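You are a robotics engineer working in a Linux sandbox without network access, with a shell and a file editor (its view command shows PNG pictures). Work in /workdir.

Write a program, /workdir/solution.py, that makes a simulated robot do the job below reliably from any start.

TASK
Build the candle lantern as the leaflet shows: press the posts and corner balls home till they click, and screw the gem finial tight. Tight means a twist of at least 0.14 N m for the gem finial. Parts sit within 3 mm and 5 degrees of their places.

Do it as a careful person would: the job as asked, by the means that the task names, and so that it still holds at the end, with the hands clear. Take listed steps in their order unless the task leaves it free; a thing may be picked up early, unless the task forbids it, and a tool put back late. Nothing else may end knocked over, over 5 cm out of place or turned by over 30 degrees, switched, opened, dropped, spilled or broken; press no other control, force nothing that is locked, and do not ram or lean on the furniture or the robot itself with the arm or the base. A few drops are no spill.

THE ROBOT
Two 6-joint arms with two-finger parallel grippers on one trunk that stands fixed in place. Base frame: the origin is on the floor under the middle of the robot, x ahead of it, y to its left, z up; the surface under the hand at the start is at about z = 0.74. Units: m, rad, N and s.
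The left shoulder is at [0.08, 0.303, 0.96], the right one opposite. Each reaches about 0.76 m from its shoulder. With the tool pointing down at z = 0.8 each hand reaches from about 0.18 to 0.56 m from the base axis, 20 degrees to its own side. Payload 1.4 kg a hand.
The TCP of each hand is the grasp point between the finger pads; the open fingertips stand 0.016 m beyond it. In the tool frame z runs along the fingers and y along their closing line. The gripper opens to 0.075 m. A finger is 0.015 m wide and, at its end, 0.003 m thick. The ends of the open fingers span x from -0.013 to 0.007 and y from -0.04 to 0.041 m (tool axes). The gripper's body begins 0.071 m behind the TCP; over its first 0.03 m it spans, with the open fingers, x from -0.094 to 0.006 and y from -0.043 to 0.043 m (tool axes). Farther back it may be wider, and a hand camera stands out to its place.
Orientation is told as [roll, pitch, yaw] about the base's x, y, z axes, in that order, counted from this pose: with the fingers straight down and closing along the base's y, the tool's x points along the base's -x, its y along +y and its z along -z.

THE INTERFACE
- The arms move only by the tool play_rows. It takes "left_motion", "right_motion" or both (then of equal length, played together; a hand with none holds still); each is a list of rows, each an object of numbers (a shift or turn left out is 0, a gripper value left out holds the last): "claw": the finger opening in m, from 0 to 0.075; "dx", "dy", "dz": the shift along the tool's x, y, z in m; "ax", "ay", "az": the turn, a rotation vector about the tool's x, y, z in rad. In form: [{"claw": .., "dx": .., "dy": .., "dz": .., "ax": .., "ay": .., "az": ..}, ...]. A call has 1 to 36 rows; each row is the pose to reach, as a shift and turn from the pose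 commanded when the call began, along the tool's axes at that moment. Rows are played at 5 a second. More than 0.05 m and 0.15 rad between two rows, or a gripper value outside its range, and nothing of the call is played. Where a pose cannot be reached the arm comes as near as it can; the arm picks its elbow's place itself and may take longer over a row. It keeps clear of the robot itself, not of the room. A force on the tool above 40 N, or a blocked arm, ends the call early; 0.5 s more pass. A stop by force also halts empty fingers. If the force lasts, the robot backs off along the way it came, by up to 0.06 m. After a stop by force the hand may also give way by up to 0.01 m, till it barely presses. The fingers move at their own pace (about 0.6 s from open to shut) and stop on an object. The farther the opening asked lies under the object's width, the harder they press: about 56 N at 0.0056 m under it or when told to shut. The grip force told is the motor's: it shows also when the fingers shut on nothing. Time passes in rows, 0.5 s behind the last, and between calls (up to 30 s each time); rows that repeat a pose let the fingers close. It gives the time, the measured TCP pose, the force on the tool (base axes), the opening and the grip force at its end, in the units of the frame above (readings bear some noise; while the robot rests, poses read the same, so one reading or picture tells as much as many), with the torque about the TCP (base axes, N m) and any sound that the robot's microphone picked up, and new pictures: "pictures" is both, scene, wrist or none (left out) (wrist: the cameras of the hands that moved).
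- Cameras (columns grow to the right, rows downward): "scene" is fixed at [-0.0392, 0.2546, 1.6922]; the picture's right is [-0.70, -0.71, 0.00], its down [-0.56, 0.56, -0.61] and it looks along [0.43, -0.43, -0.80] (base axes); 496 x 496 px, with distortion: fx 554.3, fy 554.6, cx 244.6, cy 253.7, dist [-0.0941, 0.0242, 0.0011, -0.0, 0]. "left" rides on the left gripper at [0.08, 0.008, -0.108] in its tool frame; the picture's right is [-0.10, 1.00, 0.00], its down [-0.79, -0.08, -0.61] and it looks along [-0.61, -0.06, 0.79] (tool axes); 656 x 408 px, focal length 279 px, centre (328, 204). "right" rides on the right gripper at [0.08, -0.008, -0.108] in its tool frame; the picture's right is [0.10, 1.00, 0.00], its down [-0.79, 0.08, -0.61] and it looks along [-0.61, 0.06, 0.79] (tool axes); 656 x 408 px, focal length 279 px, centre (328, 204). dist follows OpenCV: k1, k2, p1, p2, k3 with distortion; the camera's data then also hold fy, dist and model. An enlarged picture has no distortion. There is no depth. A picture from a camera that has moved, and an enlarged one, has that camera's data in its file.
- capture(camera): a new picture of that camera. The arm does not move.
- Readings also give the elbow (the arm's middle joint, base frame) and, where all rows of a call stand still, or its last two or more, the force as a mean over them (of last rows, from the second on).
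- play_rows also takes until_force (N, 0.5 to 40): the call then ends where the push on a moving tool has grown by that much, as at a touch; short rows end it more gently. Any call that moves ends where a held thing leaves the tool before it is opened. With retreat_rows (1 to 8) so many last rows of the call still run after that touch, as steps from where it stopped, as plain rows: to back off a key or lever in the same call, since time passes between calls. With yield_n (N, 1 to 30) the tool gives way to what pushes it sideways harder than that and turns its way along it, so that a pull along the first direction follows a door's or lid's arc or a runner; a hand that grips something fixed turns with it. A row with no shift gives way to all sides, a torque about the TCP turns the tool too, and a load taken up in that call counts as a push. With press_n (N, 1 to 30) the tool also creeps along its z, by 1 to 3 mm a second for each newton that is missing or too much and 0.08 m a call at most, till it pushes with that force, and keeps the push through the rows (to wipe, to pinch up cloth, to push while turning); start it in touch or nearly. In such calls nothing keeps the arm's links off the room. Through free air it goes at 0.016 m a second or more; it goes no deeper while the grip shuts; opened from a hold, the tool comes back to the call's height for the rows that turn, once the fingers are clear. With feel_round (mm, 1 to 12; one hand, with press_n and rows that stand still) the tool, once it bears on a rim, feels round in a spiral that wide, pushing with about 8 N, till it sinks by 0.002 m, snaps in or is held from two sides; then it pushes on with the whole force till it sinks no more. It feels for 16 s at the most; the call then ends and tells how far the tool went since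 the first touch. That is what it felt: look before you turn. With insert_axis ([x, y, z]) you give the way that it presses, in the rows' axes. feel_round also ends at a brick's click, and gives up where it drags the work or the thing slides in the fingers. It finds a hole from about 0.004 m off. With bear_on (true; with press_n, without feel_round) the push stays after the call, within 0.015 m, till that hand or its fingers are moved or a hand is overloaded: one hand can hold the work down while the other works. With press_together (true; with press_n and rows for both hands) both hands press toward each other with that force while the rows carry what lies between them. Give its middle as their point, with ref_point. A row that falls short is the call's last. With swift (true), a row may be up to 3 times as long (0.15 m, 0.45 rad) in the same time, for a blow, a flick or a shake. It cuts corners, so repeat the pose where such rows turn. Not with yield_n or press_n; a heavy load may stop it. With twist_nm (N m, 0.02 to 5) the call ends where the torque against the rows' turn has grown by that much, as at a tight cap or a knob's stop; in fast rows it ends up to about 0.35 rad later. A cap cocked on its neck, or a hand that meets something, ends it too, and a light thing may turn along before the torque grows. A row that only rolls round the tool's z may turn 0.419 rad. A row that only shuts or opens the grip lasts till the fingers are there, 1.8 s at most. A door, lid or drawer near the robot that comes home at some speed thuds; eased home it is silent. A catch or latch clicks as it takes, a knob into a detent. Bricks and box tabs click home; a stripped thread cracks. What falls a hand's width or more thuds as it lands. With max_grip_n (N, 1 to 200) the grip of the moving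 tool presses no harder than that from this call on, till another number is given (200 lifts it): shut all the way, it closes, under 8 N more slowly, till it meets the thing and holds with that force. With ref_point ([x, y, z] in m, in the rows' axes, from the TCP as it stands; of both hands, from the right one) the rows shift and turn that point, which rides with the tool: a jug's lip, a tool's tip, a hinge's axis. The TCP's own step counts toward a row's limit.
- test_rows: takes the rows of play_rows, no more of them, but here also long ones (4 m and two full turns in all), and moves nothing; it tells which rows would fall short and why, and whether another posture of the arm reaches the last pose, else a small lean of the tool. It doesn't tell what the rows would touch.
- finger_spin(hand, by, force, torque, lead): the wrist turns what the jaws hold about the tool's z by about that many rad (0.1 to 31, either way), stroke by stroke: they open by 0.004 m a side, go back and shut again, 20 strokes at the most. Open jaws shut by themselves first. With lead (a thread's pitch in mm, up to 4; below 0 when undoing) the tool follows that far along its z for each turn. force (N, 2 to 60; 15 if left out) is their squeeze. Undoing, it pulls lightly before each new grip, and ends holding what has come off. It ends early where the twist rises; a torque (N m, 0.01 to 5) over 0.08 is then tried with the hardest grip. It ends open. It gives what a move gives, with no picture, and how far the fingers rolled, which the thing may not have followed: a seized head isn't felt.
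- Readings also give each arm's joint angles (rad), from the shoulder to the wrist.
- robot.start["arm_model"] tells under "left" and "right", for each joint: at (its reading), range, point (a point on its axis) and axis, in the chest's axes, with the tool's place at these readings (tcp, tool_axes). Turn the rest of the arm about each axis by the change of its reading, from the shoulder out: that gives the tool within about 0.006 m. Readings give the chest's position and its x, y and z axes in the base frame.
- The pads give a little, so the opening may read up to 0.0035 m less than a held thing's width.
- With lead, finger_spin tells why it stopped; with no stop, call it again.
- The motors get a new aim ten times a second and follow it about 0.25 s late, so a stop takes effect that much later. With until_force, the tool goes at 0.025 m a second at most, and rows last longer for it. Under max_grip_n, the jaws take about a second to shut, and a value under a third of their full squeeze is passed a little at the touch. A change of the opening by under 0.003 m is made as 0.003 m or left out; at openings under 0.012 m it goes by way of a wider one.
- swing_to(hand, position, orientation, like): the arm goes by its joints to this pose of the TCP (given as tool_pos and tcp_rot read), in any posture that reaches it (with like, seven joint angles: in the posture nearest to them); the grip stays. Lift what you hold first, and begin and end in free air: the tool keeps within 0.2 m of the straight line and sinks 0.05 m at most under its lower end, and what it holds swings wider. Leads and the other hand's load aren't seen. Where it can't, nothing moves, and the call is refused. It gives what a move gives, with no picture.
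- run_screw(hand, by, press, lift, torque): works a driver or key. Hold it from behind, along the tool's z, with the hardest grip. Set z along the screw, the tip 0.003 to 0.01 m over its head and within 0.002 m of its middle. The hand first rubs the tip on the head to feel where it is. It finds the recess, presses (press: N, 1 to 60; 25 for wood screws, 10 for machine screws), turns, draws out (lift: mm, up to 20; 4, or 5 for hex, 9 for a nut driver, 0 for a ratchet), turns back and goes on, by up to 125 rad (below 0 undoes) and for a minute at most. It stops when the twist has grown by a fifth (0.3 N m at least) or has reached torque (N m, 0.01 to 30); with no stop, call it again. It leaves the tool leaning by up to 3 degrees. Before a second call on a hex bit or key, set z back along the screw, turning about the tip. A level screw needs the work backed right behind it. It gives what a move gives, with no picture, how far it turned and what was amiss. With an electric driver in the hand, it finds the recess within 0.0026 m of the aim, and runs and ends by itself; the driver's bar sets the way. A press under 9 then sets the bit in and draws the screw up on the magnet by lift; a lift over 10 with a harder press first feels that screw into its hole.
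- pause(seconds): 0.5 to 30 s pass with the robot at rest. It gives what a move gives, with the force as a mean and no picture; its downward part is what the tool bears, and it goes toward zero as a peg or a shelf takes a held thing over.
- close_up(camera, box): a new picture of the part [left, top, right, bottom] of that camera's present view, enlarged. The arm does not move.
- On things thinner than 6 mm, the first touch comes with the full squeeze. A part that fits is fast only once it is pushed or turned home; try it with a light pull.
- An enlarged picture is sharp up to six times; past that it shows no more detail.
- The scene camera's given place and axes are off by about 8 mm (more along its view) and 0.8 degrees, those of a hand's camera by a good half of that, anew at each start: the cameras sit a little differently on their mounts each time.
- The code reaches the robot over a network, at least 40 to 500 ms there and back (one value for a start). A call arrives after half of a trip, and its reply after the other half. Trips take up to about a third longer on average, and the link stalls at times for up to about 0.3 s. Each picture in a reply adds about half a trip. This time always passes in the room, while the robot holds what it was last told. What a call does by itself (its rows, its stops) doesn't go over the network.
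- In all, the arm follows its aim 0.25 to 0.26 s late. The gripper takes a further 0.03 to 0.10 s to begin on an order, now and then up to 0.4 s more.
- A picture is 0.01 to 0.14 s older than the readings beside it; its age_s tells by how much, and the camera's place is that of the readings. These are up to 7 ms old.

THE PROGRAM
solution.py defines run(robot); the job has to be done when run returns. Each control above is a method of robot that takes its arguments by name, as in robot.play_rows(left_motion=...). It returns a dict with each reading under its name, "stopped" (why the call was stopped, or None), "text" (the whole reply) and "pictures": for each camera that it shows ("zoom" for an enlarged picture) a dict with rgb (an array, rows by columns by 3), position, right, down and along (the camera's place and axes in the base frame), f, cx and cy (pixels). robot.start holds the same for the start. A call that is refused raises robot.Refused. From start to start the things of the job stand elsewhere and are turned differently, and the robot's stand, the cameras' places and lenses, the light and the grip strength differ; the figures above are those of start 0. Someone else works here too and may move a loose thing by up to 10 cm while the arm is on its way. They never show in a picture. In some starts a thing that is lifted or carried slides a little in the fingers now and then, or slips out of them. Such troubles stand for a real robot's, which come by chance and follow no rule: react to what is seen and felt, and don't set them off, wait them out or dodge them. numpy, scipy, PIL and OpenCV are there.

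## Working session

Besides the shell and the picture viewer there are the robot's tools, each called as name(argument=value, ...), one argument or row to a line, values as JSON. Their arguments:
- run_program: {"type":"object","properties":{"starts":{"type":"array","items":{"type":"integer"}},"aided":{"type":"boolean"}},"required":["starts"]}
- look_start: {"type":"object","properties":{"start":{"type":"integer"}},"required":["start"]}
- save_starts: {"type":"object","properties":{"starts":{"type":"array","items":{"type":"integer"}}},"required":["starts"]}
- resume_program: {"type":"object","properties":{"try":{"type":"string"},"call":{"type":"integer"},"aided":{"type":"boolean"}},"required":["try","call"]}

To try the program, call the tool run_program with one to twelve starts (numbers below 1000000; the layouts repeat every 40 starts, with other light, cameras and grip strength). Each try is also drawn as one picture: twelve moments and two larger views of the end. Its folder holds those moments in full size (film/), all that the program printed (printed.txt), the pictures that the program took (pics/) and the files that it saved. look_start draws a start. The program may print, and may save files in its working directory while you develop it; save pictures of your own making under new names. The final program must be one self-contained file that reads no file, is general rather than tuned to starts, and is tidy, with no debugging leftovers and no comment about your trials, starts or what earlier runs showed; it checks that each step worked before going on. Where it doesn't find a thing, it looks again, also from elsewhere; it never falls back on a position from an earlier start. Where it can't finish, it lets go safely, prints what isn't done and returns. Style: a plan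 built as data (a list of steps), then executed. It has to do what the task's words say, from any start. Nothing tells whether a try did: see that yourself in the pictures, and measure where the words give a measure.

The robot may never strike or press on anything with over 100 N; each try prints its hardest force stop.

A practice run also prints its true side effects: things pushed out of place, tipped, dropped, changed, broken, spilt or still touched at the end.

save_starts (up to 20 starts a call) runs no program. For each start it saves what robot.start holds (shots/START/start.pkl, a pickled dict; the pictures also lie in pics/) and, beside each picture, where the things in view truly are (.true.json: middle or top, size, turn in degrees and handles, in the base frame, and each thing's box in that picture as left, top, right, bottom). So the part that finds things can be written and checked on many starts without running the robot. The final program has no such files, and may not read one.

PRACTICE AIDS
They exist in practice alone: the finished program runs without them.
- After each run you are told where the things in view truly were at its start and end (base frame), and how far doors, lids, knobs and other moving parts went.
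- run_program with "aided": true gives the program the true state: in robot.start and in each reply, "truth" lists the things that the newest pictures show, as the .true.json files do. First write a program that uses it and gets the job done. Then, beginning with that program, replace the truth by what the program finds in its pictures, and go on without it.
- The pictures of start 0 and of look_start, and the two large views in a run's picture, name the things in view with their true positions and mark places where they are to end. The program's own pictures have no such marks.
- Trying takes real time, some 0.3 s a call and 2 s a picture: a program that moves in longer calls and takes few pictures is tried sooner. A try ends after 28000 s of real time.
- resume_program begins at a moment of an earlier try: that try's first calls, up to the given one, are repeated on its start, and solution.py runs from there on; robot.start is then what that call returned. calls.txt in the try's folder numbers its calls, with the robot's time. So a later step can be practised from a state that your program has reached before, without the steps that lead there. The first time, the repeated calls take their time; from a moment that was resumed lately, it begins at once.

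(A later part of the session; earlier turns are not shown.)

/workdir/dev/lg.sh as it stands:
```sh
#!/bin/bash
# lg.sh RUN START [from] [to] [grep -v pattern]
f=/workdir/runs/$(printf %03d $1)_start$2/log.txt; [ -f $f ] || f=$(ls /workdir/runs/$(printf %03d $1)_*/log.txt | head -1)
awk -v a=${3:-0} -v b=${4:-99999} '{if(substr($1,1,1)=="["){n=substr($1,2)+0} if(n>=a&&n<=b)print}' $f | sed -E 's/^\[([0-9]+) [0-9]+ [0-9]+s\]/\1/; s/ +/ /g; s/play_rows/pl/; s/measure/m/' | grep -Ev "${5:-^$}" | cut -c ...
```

run_program(
  starts=[43,47,48,51,52,53,56,57,58,68],
)

```text
start 43: the program ran to its end; ended at 1961 s after 1277 calls; force stops 0; side effects: none; picture: runs/036_start43/film.png
truly, at the start (base frame, m): lantern plinth middle [0.377, -0.105, 0.753], turned 30.0 degrees; mirror pane middle [0.25, 0.169, 0.797], turned -90.0 degrees; lattice pane middle [0.318, 0.169, 0.797], turned -90.0 degrees; lattice pane middle [0.386, 0.17, 0.797], turned -90.0 degrees; lattice pane middle [0.454, 0.171, 0.797], turned -90.0 degrees; candle cup middle [0.248, -0.285, 0.76], turned -147.0 degrees; battery candle middle [0.241, -0.382, 0.781], turned -22.0 degrees; top frame middle [0.39, -0.297, 0.759], turned 76.0 degrees; lantern roof middle [0.463, -0.474, 0.774], turned -89.0 degrees; grooved post middle [0.253, 0.049, 0.808], turned -90.0 degrees; grooved post middle [0.321, 0.049, 0.808], turned -90.0 degrees; grooved post middle [0.389, 0.05, 0.808], turned -90.0 degrees; grooved post middle [0.457, 0.051, 0.808], turned -90.0 degrees; gem finial middle [0.221, -0.462, 0.76], turned -90.0 degrees; corner ball middle [0.35, -0.465, 0.758], turned 141.0 degrees; corner ball middle [0.305, -0.422, 0.758], turned -80.0 degrees
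truly, at the end (base frame, m): lantern plinth middle [0.374, -0.102, 0.753], turned 28.0 degrees; mirror pane middle [0.419, -0.078, 0.809], turned -62.0 degrees; lattice pane middle [0.351, -0.057, 0.809], turned -152.0 degrees; lattice pane middle [0.399, -0.145, 0.809], turned -152.0 degrees; lattice pane middle [0.33, -0.125, 0.809], turned -61.0 degrees; candle cup middle [0.373, -0.102, 0.772], turned 106.0 degrees; battery candle middle [0.373, -0.102, 0.797], turned -7.0 degrees; top frame middle [0.374, -0.102, 0.871], turned 28.0 degrees; lantern roof middle [0.374, -0.102, 0.895], turned -62.0 degrees; grooved post middle [0.442, -0.122, 0.808], turned -151.0 degrees; grooved post middle [0.395, -0.034, 0.808], turned -151.0 degrees; grooved post middle [0.306, -0.081, 0.808], turned -61.0 degrees; grooved post middle [0.354, -0.169, 0.808], turned -61.0 degrees; gem finial middle [0.374, -0.102, 0.924], turned 6.0 degrees; corner ball middle [0.446, -0.124, 0.885], turned -179.0 degrees; corner ball middle [0.352, -0.173, 0.885], turned 158.0 degrees
calls 1277 done 20

start 47: the program ran to its end; ended at 1591 s after 1284 calls; force stops 0; side effects: none; picture: runs/036_start47/film.png
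truly, at the start (base frame, m): lantern plinth middle [0.475, -0.226, 0.753], turned 2.0 degrees; mirror pane middle [0.318, 0.082, 0.797], turned -91.0 degrees; lattice pane middle [0.386, 0.08, 0.797], turned -91.0 degrees; lattice pane middle [0.454, 0.078, 0.797], turned -91.0 degrees; lattice pane middle [0.522, 0.077, 0.797], turned -91.0 degrees; candle cup middle [0.265, -0.408, 0.76], turned 163.0 degrees; battery candle middle [0.399, -0.539, 0.781], turned -110.0 degrees; top frame middle [0.448, -0.442, 0.759], turned -94.0 degrees; lantern roof middle [0.497, -0.657, 0.772], turned 130.0 degrees; grooved post middle [0.317, -0.038, 0.808], turned -91.0 degrees; grooved post middle [0.385, -0.04, 0.808], turned -91.0 degrees; grooved post middle [0.453, -0.042, 0.808], turned -91.0 degrees; grooved post middle [0.521, -0.043, 0.808], turned -91.0 degrees; gem finial middle [0.251, -0.587, 0.76], turned 19.0 degrees; corner ball middle [0.214, -0.476, 0.75], turned -138.0 degrees; corner ball middle [0.341, -0.54, 0.758], turned -94.0 degrees
truly, at the end (base frame, m): lantern plinth middle [0.385, -0.228, 0.753], turned 1.0 degrees; mirror pane middle [0.435, -0.228, 0.809], turned -89.0 degrees; lattice pane middle [0.385, -0.178, 0.809], turned -178.0 degrees; lattice pane middle [0.387, -0.278, 0.809], turned -178.0 degrees; lattice pane middle [0.336, -0.23, 0.809], turned -89.0 degrees; top frame middle [0.386, -0.228, 0.871], turned 1.0 degrees; lantern roof middle [0.386, -0.228, 0.895], turned -179.0 degrees; grooved post middle [0.434, -0.177, 0.808], turned -88.0 degrees; grooved post middle [0.437, -0.277, 0.808], turned 92.0 degrees; grooved post middle [0.334, -0.179, 0.808], turned -89.0 degrees; grooved post middle [0.337, -0.279,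 0.808], turned -88.0 degrees; gem finial middle [0.386, -0.228, 0.924], turned -150.0 degrees; corner ball middle [0.439, -0.28, 0.885], turned -79.0 degrees; corner ball middle [0.332, -0.176, 0.885], turned -139.0 degrees; corner ball middle [0.438, -0.174, 0.885], turned -91.0 degrees; corner ball middle [0.334, -0.282, 0.885], turned -125.0 degrees
calls 1284 done 20

start 48: the program ran to its end; ended at 1547 s after 1178 calls; force stops 0; side effects: lantern ball2 is still touched; picture: runs/036_start48/film.png
truly, at the start (base frame, m): lantern plinth middle [0.507, 0.039, 0.753], turned 124.0 degrees; mirror pane middle [0.39, 0.328, 0.797], turned -88.0 degrees; lattice pane middle [0.458, 0.33, 0.797], turned -88.0 degrees; lattice pane middle [0.526, 0.333, 0.797], turned -88.0 degrees; lattice pane middle [0.594, 0.335, 0.797], turned -88.0 degrees; candle cup middle [0.363, -0.141, 0.76], turned 26.0 degrees; battery candle middle [0.423, -0.218, 0.781], turned 30.0 degrees; top frame middle [0.553, -0.175, 0.759], turned -90.0 degrees; lantern roof middle [0.583, -0.312, 0.774], turned -90.0 degrees; grooved post middle [0.397, 0.208, 0.808], turned -88.0 degrees; grooved post middle [0.464, 0.21, 0.808], turned -88.0 degrees; grooved post middle [0.532, 0.213, 0.808], turned -88.0 degrees; grooved post middle [0.6, 0.215, 0.808], turned -88.0 degrees; gem finial middle [0.346, -0.326, 0.755], turned 180.0 degrees; corner ball middle [0.431, -0.155, 0.758], turned -70.0 degrees; corner ball middle [0.46, -0.299, 0.758], turned 31.0 degrees
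truly, at the end (base frame, m): lantern plinth middle [0.39, 0.067, 0.753], turned 112.0 degrees; lattice pane middle [0.409, 0.02, 0.809], turned -158.0 degrees; lattice pane middle [0.344, 0.048, 0.809], turned -68.0 degrees; candle cup middle [0.39, 0.067, 0.772], turned -133.0 degrees; battery candle middle [0.389, 0.067, 0.797], turned -114.0 degrees; top frame middle [0.39, 0.067, 0.871], turned -67.0 degrees; lantern roof middle [0.583, -0.312, 0.774], turned -90.0 degrees; grooved post middle [0.363, 0.002, 0.808], turned -160.0 degrees; gem finial middle [0.346, -0.326, 0.755], turned 180.0 degrees; corner ball middle [0.419, 0.136, 0.885], turned 37.0 degrees; corner ball middle [0.418, 0.032, 1.039], turned 148.0 degrees; corner ball middle [0.459, 0.038, 0.885], turned 172.0 degrees; pane board middle [0.5, 0.292, 0.758], turned -87.0 degrees; roof board middle [0.508, -0.23, 0.758], turned -90.0 degrees
STOP near right ball there is no place to put the ball 4 down
While clearing the left hand: there is no place to put the ball 4 down.
While clearing the left hand: there is no place to put the ball 4 down.
calls 1178 done 16 719 fingers do not get round pane 3; 965 ball 2 does not go home; 1082 ball 4 is not where it should be; 1107 hole of ball 4 does not show; 1114 hole of ball 4 does not show; 1121 hole of ball 4 does not show; 1128 hole of ball 4 does not show; 1135 hole of ball 4 does not show; 1144 left arm finds no way to its place; 1173 there is no place to put ball 4 down; 1174 there is no place to put ball 4

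start 51: the program ran to its end; ended at 1560 s after 1224 calls; force stops 0; side effects: none; picture: runs/036_start51/film.png
truly, at the start (base frame, m): lantern plinth middle [0.47, -0.225, 0.753], turned -4.0 degrees; mirror pane middle [0.325, 0.079, 0.797], turned -90.0 degrees; lattice pane middle [0.393, 0.078, 0.797], turned -90.0 degrees; lattice pane middle [0.461, 0.077, 0.797], turned -90.0 degrees; lattice pane middle [0.529, 0.077, 0.797], turned -90.0 degrees; candle cup middle [0.356, -0.381, 0.76], turned 110.0 degrees; battery candle middle [0.374, -0.459, 0.781], turned 146.0 degrees; top frame middle [0.503, -0.394, 0.759], turned 87.0 degrees; lantern roof middle [0.544, -0.675, 0.771], turned -140.0 degrees; grooved post middle [0.326, -0.041, 0.808], turned -90.0 degrees; grooved post middle [0.394, -0.042, 0.808], turned -90.0 degrees; grooved post middle [0.462, -0.043, 0.808], turned -90.0 degrees; grooved post middle [0.53, -0.043, 0.808], turned -90.0 degrees; gem finial middle [0.474, -0.524, 0.76], turned -169.0 degrees; corner ball middle [0.417, -0.531, 0.758], turned 54.0 degrees; corner ball middle [0.322, -0.54, 0.758], turned -176.0 degrees
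truly, at the end (base frame, m): lantern plinth middle [0.384, -0.224, 0.753], turned -6.0 degrees; mirror pane middle [0.433, -0.229, 0.809], turned -97.0 degrees; lattice pane middle [0.39, -0.175, 0.809], turned 173.0 degrees; lattice pane middle [0.379, -0.274, 0.809], turned 174.0 degrees; lattice pane middle [0.334, -0.218, 0.809], turned -96.0 degrees; candle cup middle [0.383, -0.224, 0.772], turned 12.0 degrees; battery candle middle [0.382, -0.225, 0.797], turned 173.0 degrees; top frame middle [0.384, -0.224, 0.871], turned 173.0 degrees; lantern roof middle [0.384, -0.225, 0.895], turned -97.0 degrees; grooved post middle [0.439, -0.18, 0.808], turned -97.0 degrees; grooved post middle [0.428, -0.279, 0.808], turned 84.0 degrees; grooved post middle [0.34, -0.168, 0.808], turned -96.0 degrees; grooved post middle [0.329, -0.268, 0.808], turned -96.0 degrees; gem finial middle [0.384, -0.225, 0.924], turned 65.0 degrees; corner ball middle [0.443, -0.178, 0.885], turned -69.0 degrees; corner ball middle [0.338, -0.165, 0.885], turned -135.0 degrees
calls 1224 done 20 871 hole of ball 2 does not show

start 52: the program ran to its end; ended at 146 s after 95 calls; force stops 0; side effects: none; picture: runs/036_start52/film.png
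truly, at the start (base frame, m): lantern plinth middle [0.508, -0.144, 0.753], turned 27.0 degrees; mirror pane middle [0.385, 0.129, 0.797], turned -91.0 degrees; lattice pane middle [0.453, 0.128, 0.797], turned -91.0 degrees; lattice pane middle [0.521, 0.127, 0.797], turned -91.0 degrees; lattice pane middle [0.589, 0.126, 0.797], turned -91.0 degrees; candle cup middle [0.422, -0.301, 0.76], turned 172.0 degrees; battery candle middle [0.373, -0.413, 0.781], turned 53.0 degrees; top frame middle [0.553, -0.375, 0.759], turned -90.0 degrees; lantern roof middle [0.58, -0.624, 0.766], turned -114.0 degrees; grooved post middle [0.385, 0.009, 0.808], turned -91.0 degrees; grooved post middle [0.453, 0.008, 0.808], turned -91.0 degrees; grooved post middle [0.521, 0.007, 0.808], turned -91.0 degrees; grooved post middle [0.589, 0.006, 0.808], turned -91.0 degrees; gem finial middle [0.327, -0.551, 0.753], turned 79.0 degrees; corner ball middle [0.435, -0.534, 0.758], turned 43.0 degrees; corner ball middle [0.453, -0.48, 0.758], turned -90.0 degrees
truly, at the end (base frame, m): lantern plinth middle [0.602, -0.176, 0.753], turned 27.0 degrees; mirror pane middle [0.385, 0.129, 0.797], turned -91.0 degrees; lattice pane middle [0.453, 0.128, 0.797], turned -91.0 degrees; lattice pane middle [0.521, 0.127, 0.797], turned -91.0 degrees; lattice pane middle [0.589, 0.126, 0.797], turned -91.0 degrees; candle cup middle [0.422, -0.301, 0.76], turned 172.0 degrees; battery candle middle [0.373, -0.413, 0.781], turned 53.0 degrees; top frame middle [0.553, -0.375, 0.759], turned -90.0 degrees; lantern roof middle [0.58, -0.624, 0.766], turned -114.0 degrees; grooved post middle [0.385, 0.009, 0.808], turned -91.0 degrees; grooved post middle [0.453, 0.008, 0.808], turned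 -91.0 degrees; grooved post middle [0.521, 0.007, 0.808], turned -91.0 degrees; grooved post middle [0.589, 0.006, 0.808], turned -91.0 degrees; gem finial middle [0.327, -0.551, 0.753], turned 79.0 degrees; corner ball middle [0.435, -0.534, 0.758], turned 43.0 degrees; corner ball middle [0.453, -0.48, 0.758], turned -90.0 degrees
STOP plinth within reach the plinth is where no hand can take it
calls 95 done 1 81 plinth is not where it should be; 86 plinth is where no hand can take it; 90 plinth is where no hand can take it; 94 plinth is where no hand can take it

start 53: the program ran to its end; ended at 1648 s after 1490 calls; force stops 0; side effects: none; picture: runs/036_start53/film.png
truly, at the start (base frame, m): lantern plinth middle [0.543, -0.099, 0.753], turned 6.0 degrees; mirror pane middle [0.378, 0.17, 0.797], turned -88.0 degrees; lattice pane middle [0.446, 0.172, 0.797], turned -88.0 degrees; lattice pane middle [0.514, 0.174, 0.797], turned -88.0 degrees; lattice pane middle [0.582, 0.176, 0.797], turned -88.0 degrees; candle cup middle [0.403, -0.295, 0.76], turned -90.0 degrees; battery candle middle [0.403, -0.375, 0.781], turned -90.0 degrees; top frame middle [0.553, -0.325, 0.759], turned -90.0 degrees; lantern roof middle [0.598, -0.517, 0.774], turned 133.0 degrees; grooved post middle [0.383, 0.05, 0.808], turned -88.0 degrees; grooved post middle [0.451, 0.052, 0.808], turned -88.0 degrees; grooved post middle [0.519, 0.054, 0.808], turned -88.0 degrees; grooved post middle [0.587, 0.056, 0.808], turned -88.0 degrees; gem finial middle [0.378, -0.455, 0.76], turned 127.0 degrees; corner ball middle [0.312, -0.362, 0.75], turned 138.0 degrees; corner ball middle [0.46, -0.386, 0.758], turned -139.0 degrees
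truly, at the end (base frame, m): lantern plinth middle [0.374, -0.165, 0.753], turned 6.0 degrees; mirror pane middle [0.425, -0.161, 0.809], turned -84.0 degrees; lattice pane middle [0.37, -0.116, 0.809], turned 6.0 degrees; lattice pane middle [0.381, -0.216, 0.809], turned -174.0 degrees; lattice pane middle [0.324, -0.172, 0.809], turned -84.0 degrees; candle cup middle [0.375, -0.166, 0.772], turned 78.0 degrees; battery candle middle [0.375, -0.165, 0.797], turned -87.0 degrees; top frame middle [0.374, -0.166, 0.871], turned -84.0 degrees; lantern roof middle [0.374, -0.166, 0.895], turned -174.0 degrees; grooved post middle [0.419, -0.111, 0.808], turned -174.0 degrees; grooved post middle [0.429, -0.21, 0.808], turned -83.0 degrees; grooved post middle [0.319, -0.121, 0.808], turned -173.0 degrees; grooved post middle [0.33, -0.22, 0.808], turned -175.0 degrees; gem finial middle [0.374, -0.166, 0.924], turned -61.0 degrees; corner ball middle [0.327, -0.224, 0.885], turned -57.0 degrees; corner ball middle [0.422, -0.108, 0.885], turned -155.0 degrees
calls 1490 done 20 659 fingers do not get round pane 2; 760 pane 3 lies otherwise than it seemed

start 56: the program ran to its end; ended at 1492 s after 1217 calls; force stops 0; side effects: none; picture: runs/036_start56/film.png
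truly, at the start (base frame, m): lantern plinth middle [0.431, -0.168, 0.753], turned 86.0 degrees; mirror pane middle [0.329, 0.112, 0.797], turned -86.0 degrees; lattice pane middle [0.397, 0.116, 0.797], turned -86.0 degrees; lattice pane middle [0.465, 0.121, 0.797], turned -86.0 degrees; lattice pane middle [0.532, 0.125, 0.797], turned -86.0 degrees; candle cup middle [0.332, -0.332, 0.76], turned 57.0 degrees; battery candle middle [0.362, -0.441, 0.781], turned -86.0 degrees; top frame middle [0.496, -0.366, 0.759], turned -139.0 degrees; lantern roof middle [0.547, -0.516, 0.774], turned -86.0 degrees; grooved post middle [0.339, -0.008, 0.808], turned -86.0 degrees; grooved post middle [0.406, -0.003, 0.808], turned -86.0 degrees; grooved post middle [0.474, 0.001, 0.808], turned -86.0 degrees; grooved post middle [0.542, 0.006, 0.808], turned -86.0 degrees; gem finial middle [0.364, -0.551, 0.76], turned -86.0 degrees; corner ball middle [0.303, -0.535, 0.75], turned -150.0 degrees; corner ball middle [0.416, -0.492, 0.758], turned -86.0 degrees
truly, at the end (base frame, m): lantern plinth middle [0.365, -0.141, 0.753], turned 88.0 degrees; mirror pane middle [0.414, -0.144, 0.809], turned -92.0 degrees; lattice pane middle [0.368, -0.091, 0.809], turned 177.0 degrees; lattice pane middle [0.363, -0.191, 0.809], turned 178.0 degrees; lattice pane middle [0.315, -0.14, 0.809], turned -92.0 degrees; candle cup middle [0.364, -0.142, 0.772], turned 9.0 degrees; battery candle middle [0.365, -0.141, 0.797], turned 115.0 degrees; top frame middle [0.364, -0.141, 0.871], turned -93.0 degrees; lantern roof middle [0.364, -0.142, 0.895], turned -92.0 degrees; grooved post middle [0.417, -0.093, 0.808], turned 177.0 degrees; grooved post middle [0.413, -0.193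, 0.808], turned 178.0 degrees; grooved post middle [0.317, -0.089, 0.808], turned -2.0 degrees; grooved post middle [0.313, -0.189, 0.808], turned -2.0 degrees; gem finial middle [0.364, -0.142, 0.924], turned 31.0 degrees; corner ball middle [0.314, -0.086, 0.885], turned 39.0 degrees; corner ball middle [0.42, -0.091, 0.885], turned -133.0 degrees
calls 1217 done 20 68 plinth is not where it should be

start 57: the program ran to its end; ended at 1878 s after 1266 calls; force stops 0; side effects: none; picture: runs/036_start57/film.png
truly, at the start (base frame, m): lantern plinth middle [0.494, -0.193, 0.753], turned -92.0 degrees; mirror pane middle [0.337, 0.068, 0.797], turned -85.0 degrees; lattice pane middle [0.405, 0.073, 0.797], turned -85.0 degrees; lattice pane middle [0.472, 0.079, 0.797], turned -85.0 degrees; lattice pane middle [0.54, 0.084, 0.797], turned -85.0 degrees; candle cup middle [0.33, -0.374, 0.76], turned -30.0 degrees; battery candle middle [0.325, -0.449, 0.781], turned 156.0 degrees; top frame middle [0.488, -0.388, 0.759], turned 171.0 degrees; lantern roof middle [0.577, -0.65, 0.771], turned 136.0 degrees; grooved post middle [0.348, -0.052, 0.808], turned -85.0 degrees; grooved post middle [0.416, -0.046, 0.808], turned -85.0 degrees; grooved post middle [0.484, -0.041, 0.808], turned -85.0 degrees; grooved post middle [0.551, -0.035, 0.808], turned -85.0 degrees; gem finial middle [0.36, -0.586, 0.76], turned -90.0 degrees; corner ball middle [0.498, -0.652, 0.749], turned 143.0 degrees; corner ball middle [0.304, -0.612, 0.75], turned -114.0 degrees
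truly, at the end (base frame, m): lantern plinth middle [0.399, -0.211, 0.753], turned -91.0 degrees; mirror pane middle [0.449, -0.213, 0.809], turned -91.0 degrees; lattice pane middle [0.399, -0.16, 0.809], turned 179.0 degrees; lattice pane middle [0.398, -0.26, 0.809], turned 179.0 degrees; lattice pane middle [0.349, -0.21, 0.809], turned -91.0 degrees; candle cup middle [0.398, -0.21, 0.772], turned -152.0 degrees; battery candle middle [0.398, -0.211, 0.797], turned 44.0 degrees; top frame middle [0.399, -0.211, 0.871], turned 178.0 degrees; lantern roof middle [0.4, -0.211, 0.895], turned 178.0 degrees; grooved post middle [0.45, -0.162, 0.808], turned 178.0 degrees; grooved post middle [0.448, -0.262, 0.808], turned 88.0 degrees; grooved post middle [0.35, -0.16, 0.808], turned -92.0 degrees; grooved post middle [0.348, -0.26, 0.808], turned -91.0 degrees; gem finial middle [0.4, -0.211, 0.924], turned -21.0 degrees; corner ball middle [0.344, -0.262, 0.885], turned -69.0 degrees; corner ball middle [0.454, -0.16, 0.885], turned 111.0 degrees
calls 1266 done 20

start 58: the program ran to its end; ended at 1363 s after 993 calls; force stops 0; side effects: none; picture: runs/036_start58/film.png
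truly, at the start (base frame, m): lantern plinth middle [0.516, -0.041, 0.753], turned -111.0 degrees; mirror pane middle [0.348, 0.239, 0.797], turned -92.0 degrees; lattice pane middle [0.416, 0.236, 0.797], turned -92.0 degrees; lattice pane middle [0.484, 0.234, 0.797], turned -92.0 degrees; lattice pane middle [0.552, 0.232, 0.797], turned -92.0 degrees; candle cup middle [0.368, -0.217, 0.76], turned 178.0 degrees; battery candle middle [0.355, -0.328, 0.781], turned -90.0 degrees; top frame middle [0.493, -0.233, 0.759], turned 98.0 degrees; lantern roof middle [0.535, -0.414, 0.774], turned -90.0 degrees; grooved post middle [0.345, 0.119, 0.808], turned -92.0 degrees; grooved post middle [0.413, 0.116, 0.808], turned -92.0 degrees; grooved post middle [0.481, 0.114, 0.808], turned -92.0 degrees; grooved post middle [0.549, 0.112, 0.808], turned -92.0 degrees; gem finial middle [0.35, -0.438, 0.76], turned -90.0 degrees; corner ball middle [0.294, -0.214, 0.75], turned 157.0 degrees; corner ball middle [0.336, -0.276, 0.758], turned -66.0 degrees
truly, at the end (base frame, m): lantern plinth middle [0.393, 0.359, 0.768], turned -65.0 degrees; mirror pane middle [0.436, 0.37, 0.827], turned -65.0 degrees; lattice pane middle [0.37, 0.394, 0.829], turned 24.0 degrees; lattice pane middle [0.385, 0.324, 0.81], turned -19.0 degrees; lattice pane middle [0.564, 0.5, 0.797], turned -100.0 degrees; candle cup middle [0.391, 0.355, 0.786], turned -150.0 degrees; battery candle middle [0.39, 0.352, 0.812], turned -82.0 degrees; top frame middle [0.493, -0.233, 0.759], turned 98.0 degrees; lantern roof middle [0.535, -0.414, 0.774], turned -90.0 degrees; grooved post middle [0.416, 0.416, 0.833], turned 24.0 degrees; grooved post middle [0.458, 0.326, 0.82], turned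 -153.0 degrees; grooved post middle [0.325, 0.375, 0.824], turned -65.0 degrees; grooved post middle [0.367, 0.285, 0.811], turned -156.0 degrees; gem finial middle [0.35, -0.438, 0.76], turned -90.0 degrees; corner ball middle [0.294, -0.214, 0.75], turned 157.0 degrees; corner ball middle [0.336, -0.276, 0.758], turned -66.0 degrees
STOP right lattice pane cannot find the pane 2
calls 993 done 10 678 pane 2 is not where it should be; 786 cannot find pane 2; 892 cannot find pane 2; 992 cannot find pane 2

start 68: the program ran to its end; ended at 1467 s after 1313 calls; force stops 0; side effects: none; picture: runs/036_start68/film.png
truly, at the start (base frame, m): lantern plinth middle [0.458, -0.094, 0.753], turned -138.0 degrees; mirror pane middle [0.398, 0.17, 0.797], turned -90.0 degrees; lattice pane middle [0.466, 0.17, 0.797], turned -90.0 degrees; lattice pane middle [0.534, 0.17, 0.797], turned -90.0 degrees; lattice pane middle [0.602, 0.17, 0.797], turned -90.0 degrees; candle cup middle [0.407, -0.239, 0.758], turned 76.0 degrees; battery candle middle [0.406, -0.503, 0.781], turned 171.0 degrees; top frame middle [0.549, -0.331, 0.759], turned -109.0 degrees; lantern roof middle [0.592, -0.478, 0.774], turned -95.0 degrees; grooved post middle [0.4, 0.05, 0.808], turned -90.0 degrees; grooved post middle [0.468, 0.05, 0.808], turned -90.0 degrees; grooved post middle [0.536, 0.05, 0.808], turned -90.0 degrees; grooved post middle [0.604, 0.05, 0.808], turned -90.0 degrees; gem finial middle [0.379, -0.435, 0.76], turned 25.0 degrees; corner ball middle [0.438, -0.443, 0.758], turned 32.0 degrees; corner ball middle [0.437, -0.307, 0.758], turned -30.0 degrees
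truly, at the end (base frame, m): lantern plinth middle [0.384, -0.108, 0.753], turned -160.0 degrees; lattice pane middle [0.366, -0.061, 0.809], turned 20.0 degrees; lattice pane middle [0.401, -0.155, 0.809], turned -160.0 degrees; lattice pane middle [0.337, -0.126, 0.809], turned -70.0 degrees; candle cup middle [0.384, -0.109, 0.772], turned 63.0 degrees; top frame middle [0.384, -0.108, 0.871], turned -71.0 degrees; lantern roof middle [0.384, -0.108, 0.895], turned -71.0 degrees; grooved post middle [0.414, -0.044, 0.808], turned -160.0 degrees; grooved post middle [0.448, -0.138, 0.808], turned -71.0 degrees; grooved post middle [0.32, -0.078, 0.808], turned -158.0 degrees; grooved post middle [0.353, -0.172, 0.808], turned -161.0 degrees; gem finial middle [0.384, -0.108, 0.924], turned -170.0 degrees; corner ball middle [0.451, -0.141, 0.885], turned 30.0 degrees; roof board middle [0.524, -0.39, 0.758], turned -95.0 degrees
calls 1313 done 20
```

```bash
cd /workdir; grep -h "MEM" runs/036_start43/log.txt | cut -c1-60,130-; for s in 47 48 51 53 56 57 58 68; do grep -o "MEM.*" runs/036_start$s/log.txt | tail -1; done; grep -n CHECKPOINT runs/036_start58/log.txt | tail -3; W=150 dev/lg.sh 36 58 590 682
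```

```text
[1 2 0s] play_rows r 2 [0. 0. 0. 0. 0. 0.]  F[-1.  1. -0.] T
[2 2 0s]   measure r right True sup 0.84 seen 1.00 surp 2 mo
[9 13 2s]   examine plinth sup 0.72 seen 0.88 col 0.97 [ 0.3
[9 13 3s]   examine rack sup 0.09 seen 0.78 col 0.75 [ 0.39 
[12 23 3s]   measure r plinth True sup 0.61 seen 0.57 surp 1
[27 54 6s]   measure l plinth False sup 0.51 seen 0.67 surp 
[29 54 8s]   examine roof sup 0.11 seen 0.35 col 0.97 [ 0.36
[42 72 20s]   examine candle sup 0.19 seen 0.94 col 0.93 [ 0
MEM 380
MEM 456
MEM 428
MEM 381
MEM 381
MEM 444
MEM 433
MEM 428
455:[385 583 87s] CHECKPOINT mirror pane at the back
572:[492 694 112s] CHECKPOINT left lattice pane
668:[580 788 129s] CHECKPOINT right lattice pane
590 pl l 7 [-4.3 1. 53.38 -0.09 -0.09 0.27] F[ 6. 2. -1.] T[ 0.05 -0.01 -0.03] w16.2 
591 pl l 1 [ 1.6 -0.26 1.46 0.25 -0.32 -0.23] F[-4. -1. 1.] T[ 0.04 0. -0.03] w16.2 
592 pl l 2 [0. 0. 0. 0. 0. 0.] F[-2. 1. 1.] T[0.11 0.06 0. ] w2.1 
593 pl l 6 [-26.23 3.13 -23.44 -0.02 0. 0.03] F[-1. -1. -1.] T[ 0.02 -0.03 -0.04] w2.1 
594 m l pane 2 True sup 0.68 seen 0.57 surp 0 moved [ 0.1 -0.4 -0.1 -0.2 -0.1 -0.3] z1.6
595 m l pane 2 True sup 0.68 seen 0.57 surp 0 moved [-0. -0.2 -0.1 -0. -0. -0. ] z1.6
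595 PLACE costs [ 3.62 1000001.65]
597 pl l 24 [-346.65 -119.03 221.55 -68.93 3.72 -65.09] F[-1. 4. -2.] T[ 0.06 0.03 -0.01] w2.1 
597 LOOKOUTS 653 [3.27 3.36 3.67 3.71]
599 pl r 18 [ 1.4 235.38 52.81 -52.07 -29.37 -94.36] F[-4. 4. -2.] T[-0.06 0.02 0. ] w14.1 
601 m l pane 2 True sup 0.76 seen 0.57 surp 1 moved [ 0.2 -0.1 -0.1 -0.1 -0. 0.1] z1.6
602 m l plinth None sup 0.00 seen 0.00 surp -1 moved [-0. 0. -0. 0. -0. -0.] z1.3
603 m l post 2 True sup 0.85 seen 0.16 surp 1 moved [-0.3 -1.6 0.8 -0.2 -0.1 -0.1] z4.5
604 m l post 4 None sup 0.00 seen 0.00 surp -1 moved [ 0. 0. 0. 0. -0. 0.] z4.5
605 m r plinth True sup 0.74 seen 0.20 surp 1 moved [-1.5 0.7 -0.4 0.2 0.3 -0. ] z3.3
606 m r post 2 True sup 0.64 seen 0.79 surp 3 moved [-0.1 0.6 -0.2 0.1 -0.1 0.3] z3.3
607 m r post 4 True sup 0.74 seen 0.71 surp 2 moved [-0.1 -0.3 -0.2 0.1 0. -0.2] z3.2
608 m r pane 2 True sup 0.61 seen 0.88 surp 1 moved [ 0.4 0.3 -0.1 -0.1 0.2 0.2] z3.4
608 ALIGN [ 1.13 1.56 22.78 -0.22 -0.09 0.29] doubt 0.38
609 pl l 4 [13.13 -2.81 10.03 0.07 0.06 0.35] F[ 1. -4. 1.] T[ 0.01 0.05 -0.05] w2.1 
610 pl l 4 [ 0.1 1.89 -0.19 0.36 -0.21 -0.19] F[ 3. -13. 2.] T[0.07 0.04 0.01] w2.1 
611 pl l 4 [-0.08 0.65 0.12 -0.03 0.08 0.12] F[ 3. -9. 2.] T[0.07 0.01 0.03] w2.1 
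612 pl l 5 [-2.41 0.1 -2.77 -0.14 0.2 -0.06] F[ 3. -9. 2.] T[0.06 0.02 0. ] w2.1 
613 m l pane 2 True sup 0.78 seen 0.57 surp 0 moved [ 0.1 0.1 -0.1 0. -0. -0.1] z1.6
614 m l plinth None sup 0.00 seen 0.00 surp -1 moved [-0. 0. 0. -0. -0. 0.] z1.3
615 m l post 2 True sup 0.86 seen 0.18 surp 0 moved [ 0.1 -0.5 0.6 -0.1 -0. 0. ] z4.1
616 m l post 4 None sup 0.00 seen 0.00 surp -1 moved [ 0. 0. -0. 0. -0. 0.] z4.5
617 m r plinth True sup 0.76 seen 0.20 surp 1 moved [ 0.2 0. 0.1 0. -0. -0.1] z3.3
618 m r post 2 True sup 0.65 seen 0.79 surp 2 moved [-0.1 0.1 -0.1 0. -0. 0.1] z3.3
619 m r post 4 True sup 0.75 seen 0.71 surp 0 moved [-0. -0.1 -0. 0. 0. -0. ] z3.2
620 m r pane 2 True sup 0.55 seen 0.88 surp 1 moved [ 0.2 0.1 -0.1 -0.2 0. 0.1] z3.3
620 ALIGN [-0.11 0.77 8.04 -0.01 -0.16 -0.06] doubt 0.34
621 pl l 4 [12.79 -1.81 11.08 -0.12 0.2 -0.01] F[-0. 1. 0.] T[ 0.03 0. -0.04] w2.1 
622 pl l 13 [-0.42 -0.05 -1.57 -0.09 0.16 -0.01] F[-2. 11. -4.] T[-0.03 0.01 -0.06] w2.1 
622 DOWN [-1.76 -0.54 84.81 0.26 0.46 0.26]
623 m l pane 2 True sup 0.71 seen 0.57 surp 0 moved [ 0.1 0.1 -0.1 0.1 -0.1 -0.1] z1.6
624 m l plinth None sup 0.00 seen 0.00 surp -1 moved [-0. 0. 0. -0. 0. 0.] z1.3
625 m l post 2 True sup 0.82 seen 0.21 surp 0 moved [-0.4 -0.6 0.5 -0.1 0. -0. ] z3.1
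626 m l post 4 None sup 0.00 seen 0.00 surp -1 moved [ 0. 0. 0. -0. 0. 0.] z4.5
627 m r plinth True sup 0.73 seen 0.23 surp 1 moved [ 0.1 0.1 0.1 0.1 0. -0. ] z3.3
628 m r post 2 True sup 0.73 seen 0.73 surp 5 moved [ 0.1 -0.3 0.2 -0.1 -0. -0.2] z3.3
629 m r post 4 True sup 0.70 seen 0.62 surp 14 moved [-0.4 0.2 0.2 0. 0. 0.4] z3.2
630 m r pane 2 True sup 0.50 seen 0.80 surp 0 moved [-0. 0.1 0. -0.1 0.2 -0. ] z3.2
631 pl l 5 [21.54 -1. 19.9 0.01 -0.22 -0.09] F[-1. 4. 0.] T[ 0.02 0.07 -0.03] w2.1 
632 pl l 1 [ 1.68 0.21 1.77 -0.06 0.02 0.02] F[ 4. -12. 2.] T[-0.01 0.03 0.03] w2.1 
632 DOWN [ 0.72 0.15 58.15 -0.01 0.24 0.23]
633 m l pane 2 True sup 0.72 seen 0.46 surp 17 moved [-0.5 -0.5 0.2 -0.3 0.1 -0.8] z1.6
634 m l plinth None sup 0.00 seen 0.00 surp -1 moved [ 0. 0. -0. -0. -0. -0.] z1.3
635 m l post 2 False sup 0.38 seen 0.17 surp -1 moved [-0. 0. -0. -0. 0. 0.] z2.3
636 m l post 4 True sup 0.81 seen 0.30 surp 1 moved [-0.7 0.5 -0. 0.1 0. -0.1] z4.4
637 m r plinth True sup 0.74 seen 0.22 surp 3 moved [ 0.3 -0.2 -0.1 -0. -0. -0.1] z3.3
638 m r post 2 True sup 0.73 seen 0.66 surp 0 moved [-0. -0.1 -0. 0. 0. -0. ] z3.3
639 m r post 4 True sup 0.68 seen 0.55 surp 5 moved [-0.1 -0.1 0. 0. 0. 0.2] z3.2
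640 m r pane 2 True sup 0.47 seen 0.67 surp 1 moved [ 0.4 0. -0.3 -0.1 -0.3 0. ] z3.1
641 pl l 5 [19.73 -0.21 17.08 -0.89 0.21 -0.03] F[-0. 0. 2.] T[ 0. 0.06 -0.09] w2.1 
642 pl l 4 [10.01 -0.43 9.11 -0.02 0. -0.03] F[ 0. -0. 0.] T[ 0.02 0.09 -0.11] w2.1 
643 pl l 13 [-2.45 -0.19 -3.44 0.29 0.38 0.09] F[1. 0. 2.] T[-0.06 -0.12 -0.13] w2.1 
643 SHORT left hand out of reach, approached as far as the arm can: row 7 (row 7: the arm would meet the robot's body; short by 0.005 m and 0.017 rad)
643 DOWN [-2.74 -1.04 17.18 -0.01 0.84 -0.14]
644 m l pane 2 None sup 0.80 seen 0.11 surp -1 moved [ 0. 0. -0. 0. -0. -0.] z1.6
645 m l plinth None sup 0.52 seen 0.01 surp -1 moved [ 0. 0. 0. -0. 0. -0.] z1.4
646 m l post 2 None sup 0.00 seen 0.00 surp -1 moved [ 0. 0. 0. -0. -0. 0.] z2.1
647 m l post 4 True sup 0.73 seen 0.42 surp 1 moved [-1.5 -0.1 -0.7 0.1 0.1 -0.2] z1.8
648 m r plinth True sup 0.85 seen 0.13 surp 0 moved [-0. 0. 0. 0. 0. -0.] z3.3
649 m r post 2 True sup 0.77 seen 0.62 surp 0 moved [-0. -0.1 0. -0. -0. -0. ] z3.3
650 m r post 4 True sup 0.70 seen 0.48 surp 2 moved [-0.1 -0. 0. 0. 0. 0.1] z3.2
651 m r pane 2 False sup 0.41 seen 0.51 surp -1 moved [ 0. 0. 0. 0. -0. 0.] z2.9
652 m r pane 2 False sup 0.41 seen 0.52 surp -1 moved [ 0. 0. 0. -0. 0. -0.] z2.9
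653 pl l 4 [19.98 -0.75 17.75 -0.26 -0.3 0.06] F[0. 0. 2.] T[-0.01 -0.14 -0.16] w2.1 
653 SHORT left hand out of reach, approached as far as the arm can: row 1 (row 1: the arm would meet the robot's body; short by 0.012 m and 0.0 rad)
654 pl l 13 [-11.83 0.49 -11.88 0.08 1.09 0.15] F[ 2. -5. 4.] T[-0.16 -0.62 -0.08] w2.1 
654 SHORT left hand out of reach, approached as far as the arm can: row 7 (row 7: the arm would meet the robot's body; short by 0.005 m and 0.017 rad)
654 DOWN [-6.32 0.94 15.39 0.65 2.38 0.1 ]
655 m l pane 2 None sup 0.84 seen 0.11 surp -1 moved [-0. 0. 0. -0. 0. 0.] z1.6
656 m l plinth None sup 0.24 seen 0.01 surp -1 moved [-0. 0. -0. -0. -0. 0.] z1.4
657 m l post 2 None sup 0.00 seen 0.00 surp -1 moved [-0. 0. 0. 0. 0. 0.] z2.1
658 m l post 4 True sup 0.73 seen 0.42 surp 15 moved [-4.1 1.1 -1.2 0.4 0.3 -0.4] z1.8
659 m r plinth True sup 0.83 seen 0.12 surp 2 moved [-2.7 0.8 0.1 0.1 0. 0.5] z3.3
660 m r post 2 True sup 0.79 seen 0.57 surp 1 moved [ 0.1 -0.1 0. -0. 0. 0.1] z3.3
661 m r post 4 True sup 0.68 seen 0.51 surp 1 moved [-0. -0.3 -0. -0. -0. 0. ] z3.2
662 m r pane 2 True sup 0.45 seen 0.50 surp 0 moved [ 0.6 0.1 -1.3 -0. -1. -1.2] z3.0
663 pl l 4 [14.91 0.51 9.25 -1.47 0.24 -0.83] F[ 2. -3. 3.] T[-0.13 -0.6 -0.08] w2.1 
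663 SHORT left hand out of reach, approached as far as the arm can: row 1 (row 1: the arm would meet the robot's body; short by 0.005 m and 0.017 rad)
664 pl l 13 [-11.71 0.93 -9.76 0.72 1.32 1.45] F[ 1. -4. 6.] T[-0.47 -0.73 0.06] w2.2 
664 SHORT left hand out of reach, approached as far as the arm can: row 7 (row 7: the arm would meet the robot's body; short by 0.005 m and 0.017 rad)
664 DOWN [-6.62 4.36 16.38 0.9 3.74 -2.22]
665 m l pane 2 True sup 0.58 seen 0.25 surp 2 moved [-0.1 -0.8 0.4 0.1 0.1 0.4] z1.6
666 m l plinth None sup 0.19 seen 0.01 surp -1 moved [ 0. 0. 0. -0. 0. -0.] z1.3
667 m l post 2 None sup 0.34 seen 0.10 surp -1 moved [ 0. 0. 0. 0. -0. 0.] z2.2
668 m l post 4 True sup 0.78 seen 0.43 surp 19 moved [-5.3 4.6 3.4 0.1 2.4 -1.1] z1.9
669 m r plinth True sup 0.81 seen 0.13 surp 12 moved [-0.4 2. 0.3 0. 0.2 0.1] z3.3
670 m r post 2 True sup 0.79 seen 0.60 surp 4 moved [ 0.7 -0.9 0.2 -0.2 2.2 1.2] z3.3
671 m r post 4 True sup 0.68 seen 0.56 surp 16 moved [-0.6 1.7 1.5 -0.2 -0.3 -0.6] z3.1
672 m r pane 2 True sup 0.48 seen 0.46 surp 15 moved [ 3. -1.1 1.6 -0.5 -1. -0.5] z3.1
672 IN [ 1.19 -0.22 15.13 1.05 2.69 -0.52]
673 pl l 2 [0. 0. 0. 0. 0. 0.] F[ 1. -0. 2.] T[-0.14 -0.12 0.04] w10.4 
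674 pl l 10 [ -7.85 10.9 -62.44 -0.07 7.43 4.22] F[ 4. -7. -1.] T[-0.16 -0.03 -0.01] w10.4 
675 m l plinth False sup 0.11 seen 0.25 surp -1 moved [ 0. -0. 0. 0. -0. -0.] z2.2
676 m l pane 2 False sup 0.17 seen 0.30 surp -1 moved [ 0. 0. 0. -0. -0. -0.] z2.1
677 m r plinth False sup 0.37 seen 0.12 surp -1 moved [ 0. 0. 0. -0. 0. 0.] z3.3
678 m r pane 2 False sup 0.37 seen 0.70 surp -1 moved [-0. 0. 0. 0. 0. -0.] z3.0
678 SEATED [False, False] [0. 0. 0. 0. 0. 0.]
678 TROUBLE right lattice pane : the pane 2 is not where it should be
679 pl l 27 [111.34 678.19 -25.91 -0.98 29.2 -55.75] F[-1. -0. -1.] T[-0.09 -0.07 0.03] w9.8 {'stopped': 'stopped in row 4 (left hand): the held thing
679 TEXT stopped in row 4 (left hand): the held thing left the tool; the commanded pose is now the md one
680 pl r 18 [ 103.38 70.61 -206.47 52.13 29.49 94.6 ] F[-2. 2. -2.] T[-0.03 -0.03 0.04] w14.1 
681 pl l 24 [134.32 627.57 -0.69 1.76 25.56 -51.82] F[1. 1. 1.] T[0.02 0.04 0.04] w9.4 
```

```bash
cd /workdir; W=150 dev/lg.sh 36 58 580 590; cat dev/ov.py; python dev/ov.py 36:58 3 0.7 651 662 672 665 668 675 676 677 678
```

```text
580 m r pane 1 True sup 0.59 seen 0.39 surp 10 moved [ 0.2 0.5 0.9 -0.2 0.3 0.3] z2.6
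580 SEATED [True, True] [ 0.18 0.3 0.91 -0.16 0.23 -0.29]
580 CHECKPOINT right lattice pane
581 pl r 14 [ 147.19 -63.07 -273.88 47.35 -1.37 73.06] F[-1. 1. -1.] T[ 0.01 -0.03 0.03] w14.1 
582 FETCH pane 2 left cost 5.9 tilt 48 [-8.2 0. 78.53] slant 0
583 pl l 20 [-180.31 346.7 72.34 46.93 -28.29 81.83] F[3. 0. 1.] T[ 0.03 0.1 -0.01] w16.2 
584 m l rack True sup 0.79 seen 0.46 surp 2 moved [ 0.2 -0.3 1.1 0.1 -0.1 0. ] z1.0
585 m l pane 2 True sup 0.58 seen 0.68 surp 2 moved [-0.5 -1.6 -0.3 -0.1 -1.9 0.2] z2.2
586 m l left True sup 0.84 seen 1.00 surp 0 moved [-0. -0. -0. 0. 0. 0.] z2.6
587 pl l 3 [ 3.58 -6.51 18.07 -1.29 0.23 0.68] F[ 4. 2. -0.] T[-0.02 0.06 -0.03] w16.2 
588 m l pane 2 True sup 0.64 seen 0.78 surp 0 moved [ 0.3 -0.3 0.1 0. -0. -0.1] z2.0
589 m l left True sup 0.85 seen 1.00 surp 0 moved [ 0. -0. 0. 0. 0. 0.] z2.6
590 pl l 7 [-4.3 1. 53.38 -0.09 -0.09 0.27] F[ 6. 2. -1.] T[ 0.05 -0.01 -0.03] w16.2 
import sys,glob,cv2,numpy as np
# ov.py RUN cols scale prefixes...
run=glob.glob('/workdir/runs/%03d_*%s'%(int(sys.argv[1].split(':')[0]),'start'+sys.argv[1].split(':')[1] if ':' in sys.argv[1] else ''))[0];cols=int(sys.argv[2]);z=float(sys.argv[3]);ims=[]
for a in sys.argv[4:]:
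    n,_,name=a.partition('_')
    fs=sorted(glob.glob(f'{run}/o/{int(n):04d}_{name}*.jpg')) if n.isdigit() else sorted(glob.glob(f'{run}/{a}'))
    ims+=[cv2.resize(cv2.imread(f),None,fx=z,fy=z,interpolation=cv2.INTER_AREA) for f in fs]
h=max(i.shape[0] for i in ims);w=max(i.shape[1] for i in ims);ims=[cv2.copyMakeBorder(i,0,h-i.shape[0],0,w-i.shape[1],0) for i in ims]
while len(ims)%cols:ims.append(ims[0]*0)
cv2.imwrite('/workdir/tmp/a.png',np.vstack([np.hstack(ims[i:i+cols]) for i in range(0,len(ims),cols)]))
```

View /workdir/tmp/a.png

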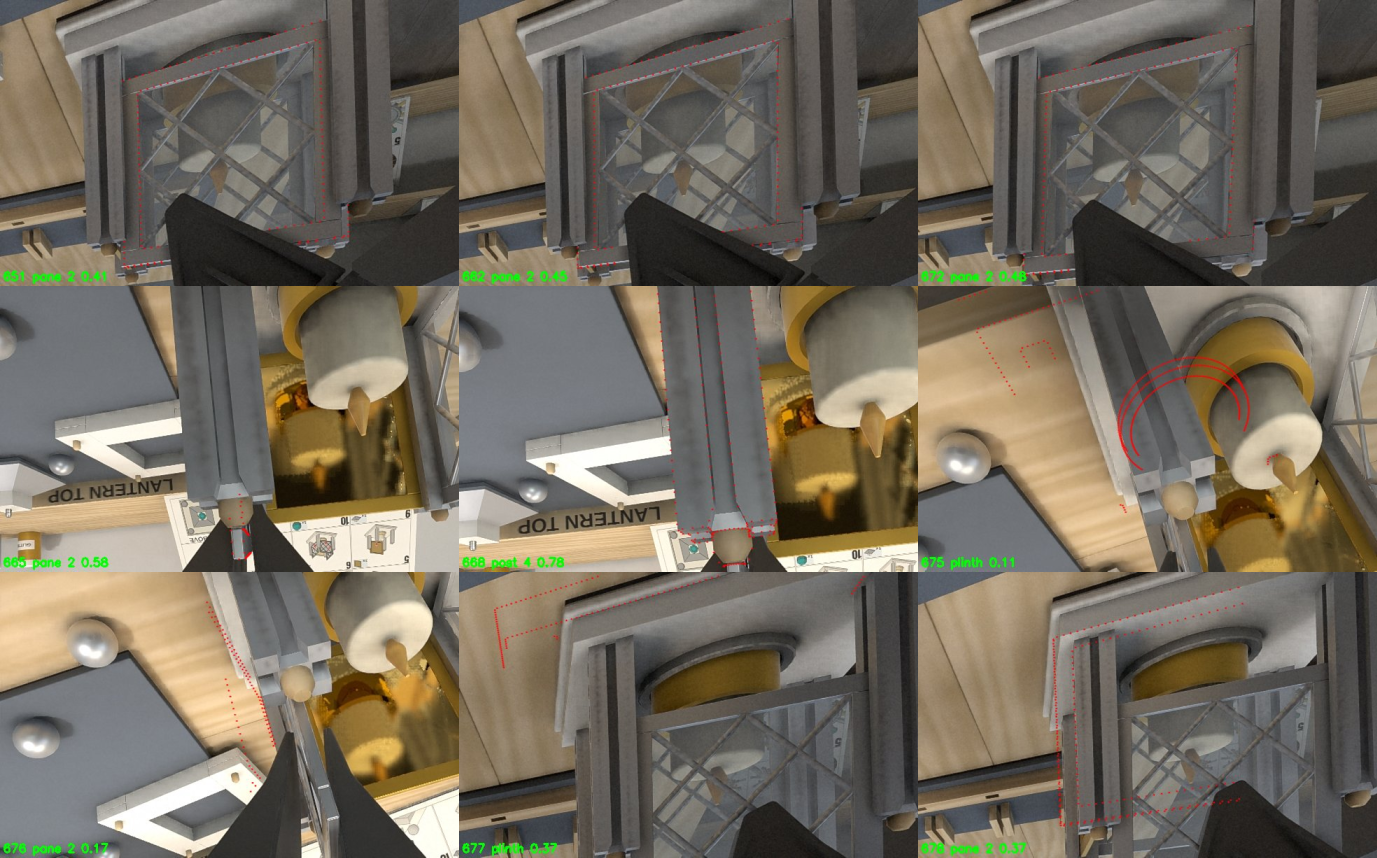

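```bash
cd /workdir; awk '$1==621||$1==622||$1==623||($1>=641&&$1<=644)||($1>=652&&$1<=655)||($1>=662&&$1<=665)||($1>=672&&$1<=675)' runs/036_start58/calls.txt; grep -E "^\[(621|622|640|641|642|643|652|653|654|662|663|664|672|673|674) " runs/036_start58/log.txt | grep -v measure | cut -c1-330; grep -h SHORT runs/03[0246]_*/log.txt | sed -E 's/.*arm can: //; s/short by.*//; s/[0-9]+/N/g' | sort | uniq -c | sort -rn | head
```

```text
621 841.0 s play_rows
622 844.4 s play_rows
623 844.7 s close_up
641 858.4 s play_rows
642 860.0 s play_rows
643 862.3 s play_rows
644 862.6 s close_up
652 867.4 s close_up
653 868.9 s play_rows
654 871.1 s play_rows
655 871.4 s close_up
662 875.5 s close_up
663 877.0 s play_rows
664 879.2 s play_rows
665 879.5 s close_up
672 883.8 s close_up
673 885.6 s play_rows
674 888.4 s play_rows
675 888.7 s close_up
[621 841 135s] play_rows l 4 [12.79 -1.81 11.08 -0.12  0.2  -0.01]  F[-0.  1.  0.] T[ 0.03  0.   -0.04] w2.1 
[622 844 135s] play_rows l 13 [-0.42 -0.05 -1.57 -0.09  0.16 -0.01]  F[-2. 11. -4.] T[-0.03  0.01 -0.06] w2.1 
[622 844 135s] DOWN [-1.76 -0.54 84.81  0.26  0.46  0.26]
[641 858 138s] play_rows l 5 [19.73 -0.21 17.08 -0.89  0.21 -0.03]  F[-0.  0.  2.] T[ 0.    0.06 -0.09] w2.1 
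[642 860 138s] play_rows l 4 [10.01 -0.43  9.11 -0.02  0.   -0.03]  F[ 0. -0.  0.] T[ 0.02  0.09 -0.11] w2.1 
[643 862 138s] play_rows l 13 [-2.45 -0.19 -3.44  0.29  0.38  0.09]  F[1. 0. 2.] T[-0.06 -0.12 -0.13] w2.1 
[643 862 138s]    SHORT left hand out of reach, approached as far as the arm can: row 7 (row 7: the arm would meet the robot's body; short by 0.005 m and 0.017 rad)
[643 862 138s] DOWN [-2.74 -1.04 17.18 -0.01  0.84 -0.14]
[653 869 140s] play_rows l 4 [19.98 -0.75 17.75 -0.26 -0.3   0.06]  F[0. 0. 2.] T[-0.01 -0.14 -0.16] w2.1 
[653 869 140s]    SHORT left hand out of reach, approached as far as the arm can: row 1 (row 1: the arm would meet the robot's body; short by 0.012 m and 0.0 rad)
[654 871 140s] play_rows l 13 [-11.83   0.49 -11.88   0.08   1.09   0.15]  F[ 2. -5.  4.] T[-0.16 -0.62 -0.08] w2.1 
[654 871 140s]    SHORT left hand out of reach, approached as far as the arm can: row 7 (row 7: the arm would meet the robot's body; short by 0.005 m and 0.017 rad)
[654 871 140s] DOWN [-6.32  0.94 15.39  0.65  2.38  0.1 ]
[663 877 142s] play_rows l 4 [14.91  0.51  9.25 -1.47  0.24 -0.83]  F[ 2. -3.  3.] T[-0.13 -0.6  -0.08] w2.1 
[663 877 142s]    SHORT left hand out of reach, approached as far as the arm can: row 1 (row 1: the arm would meet the robot's body; short by 0.005 m and 0.017 rad)
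[664 879 142s] play_rows l 13 [-11.71   0.93  -9.76   0.72   1.32   1.45]  F[ 1. -4.  6.] T[-0.47 -0.73  0.06] w2.2 
[664 879 142s]    SHORT left hand out of reach, approached as far as the arm can: row 7 (row 7: the arm would meet the robot's body; short by 0.005 m and 0.017 rad)
[664 879 142s] DOWN [-6.62  4.36 16.38  0.9   3.74 -2.22]
[672 879 144s] IN [ 1.19 -0.22 15.13  1.05  2.69 -0.52]
[673 886 144s] play_rows l 2 [0. 0. 0. 0. 0. 0.]  F[ 1. -0.  2.] T[-0.14 -0.12  0.04] w10.4 
[674 888 144s] play_rows l 10 [ -7.85  10.9  -62.44  -0.07   7.43   4.22]  F[ 4. -7. -1.] T[-0.16 -0.03 -0.01] w10.4 
     13 row N (row N: the arm would meet the other arm; 
     10 row N (row N: joint N at its end (N is at the shoulder); 
      5 row N (row N: the arm would meet the robot's body; 
      3 row N (row N: joint N, N at its end (N is at the shoulder); 
```

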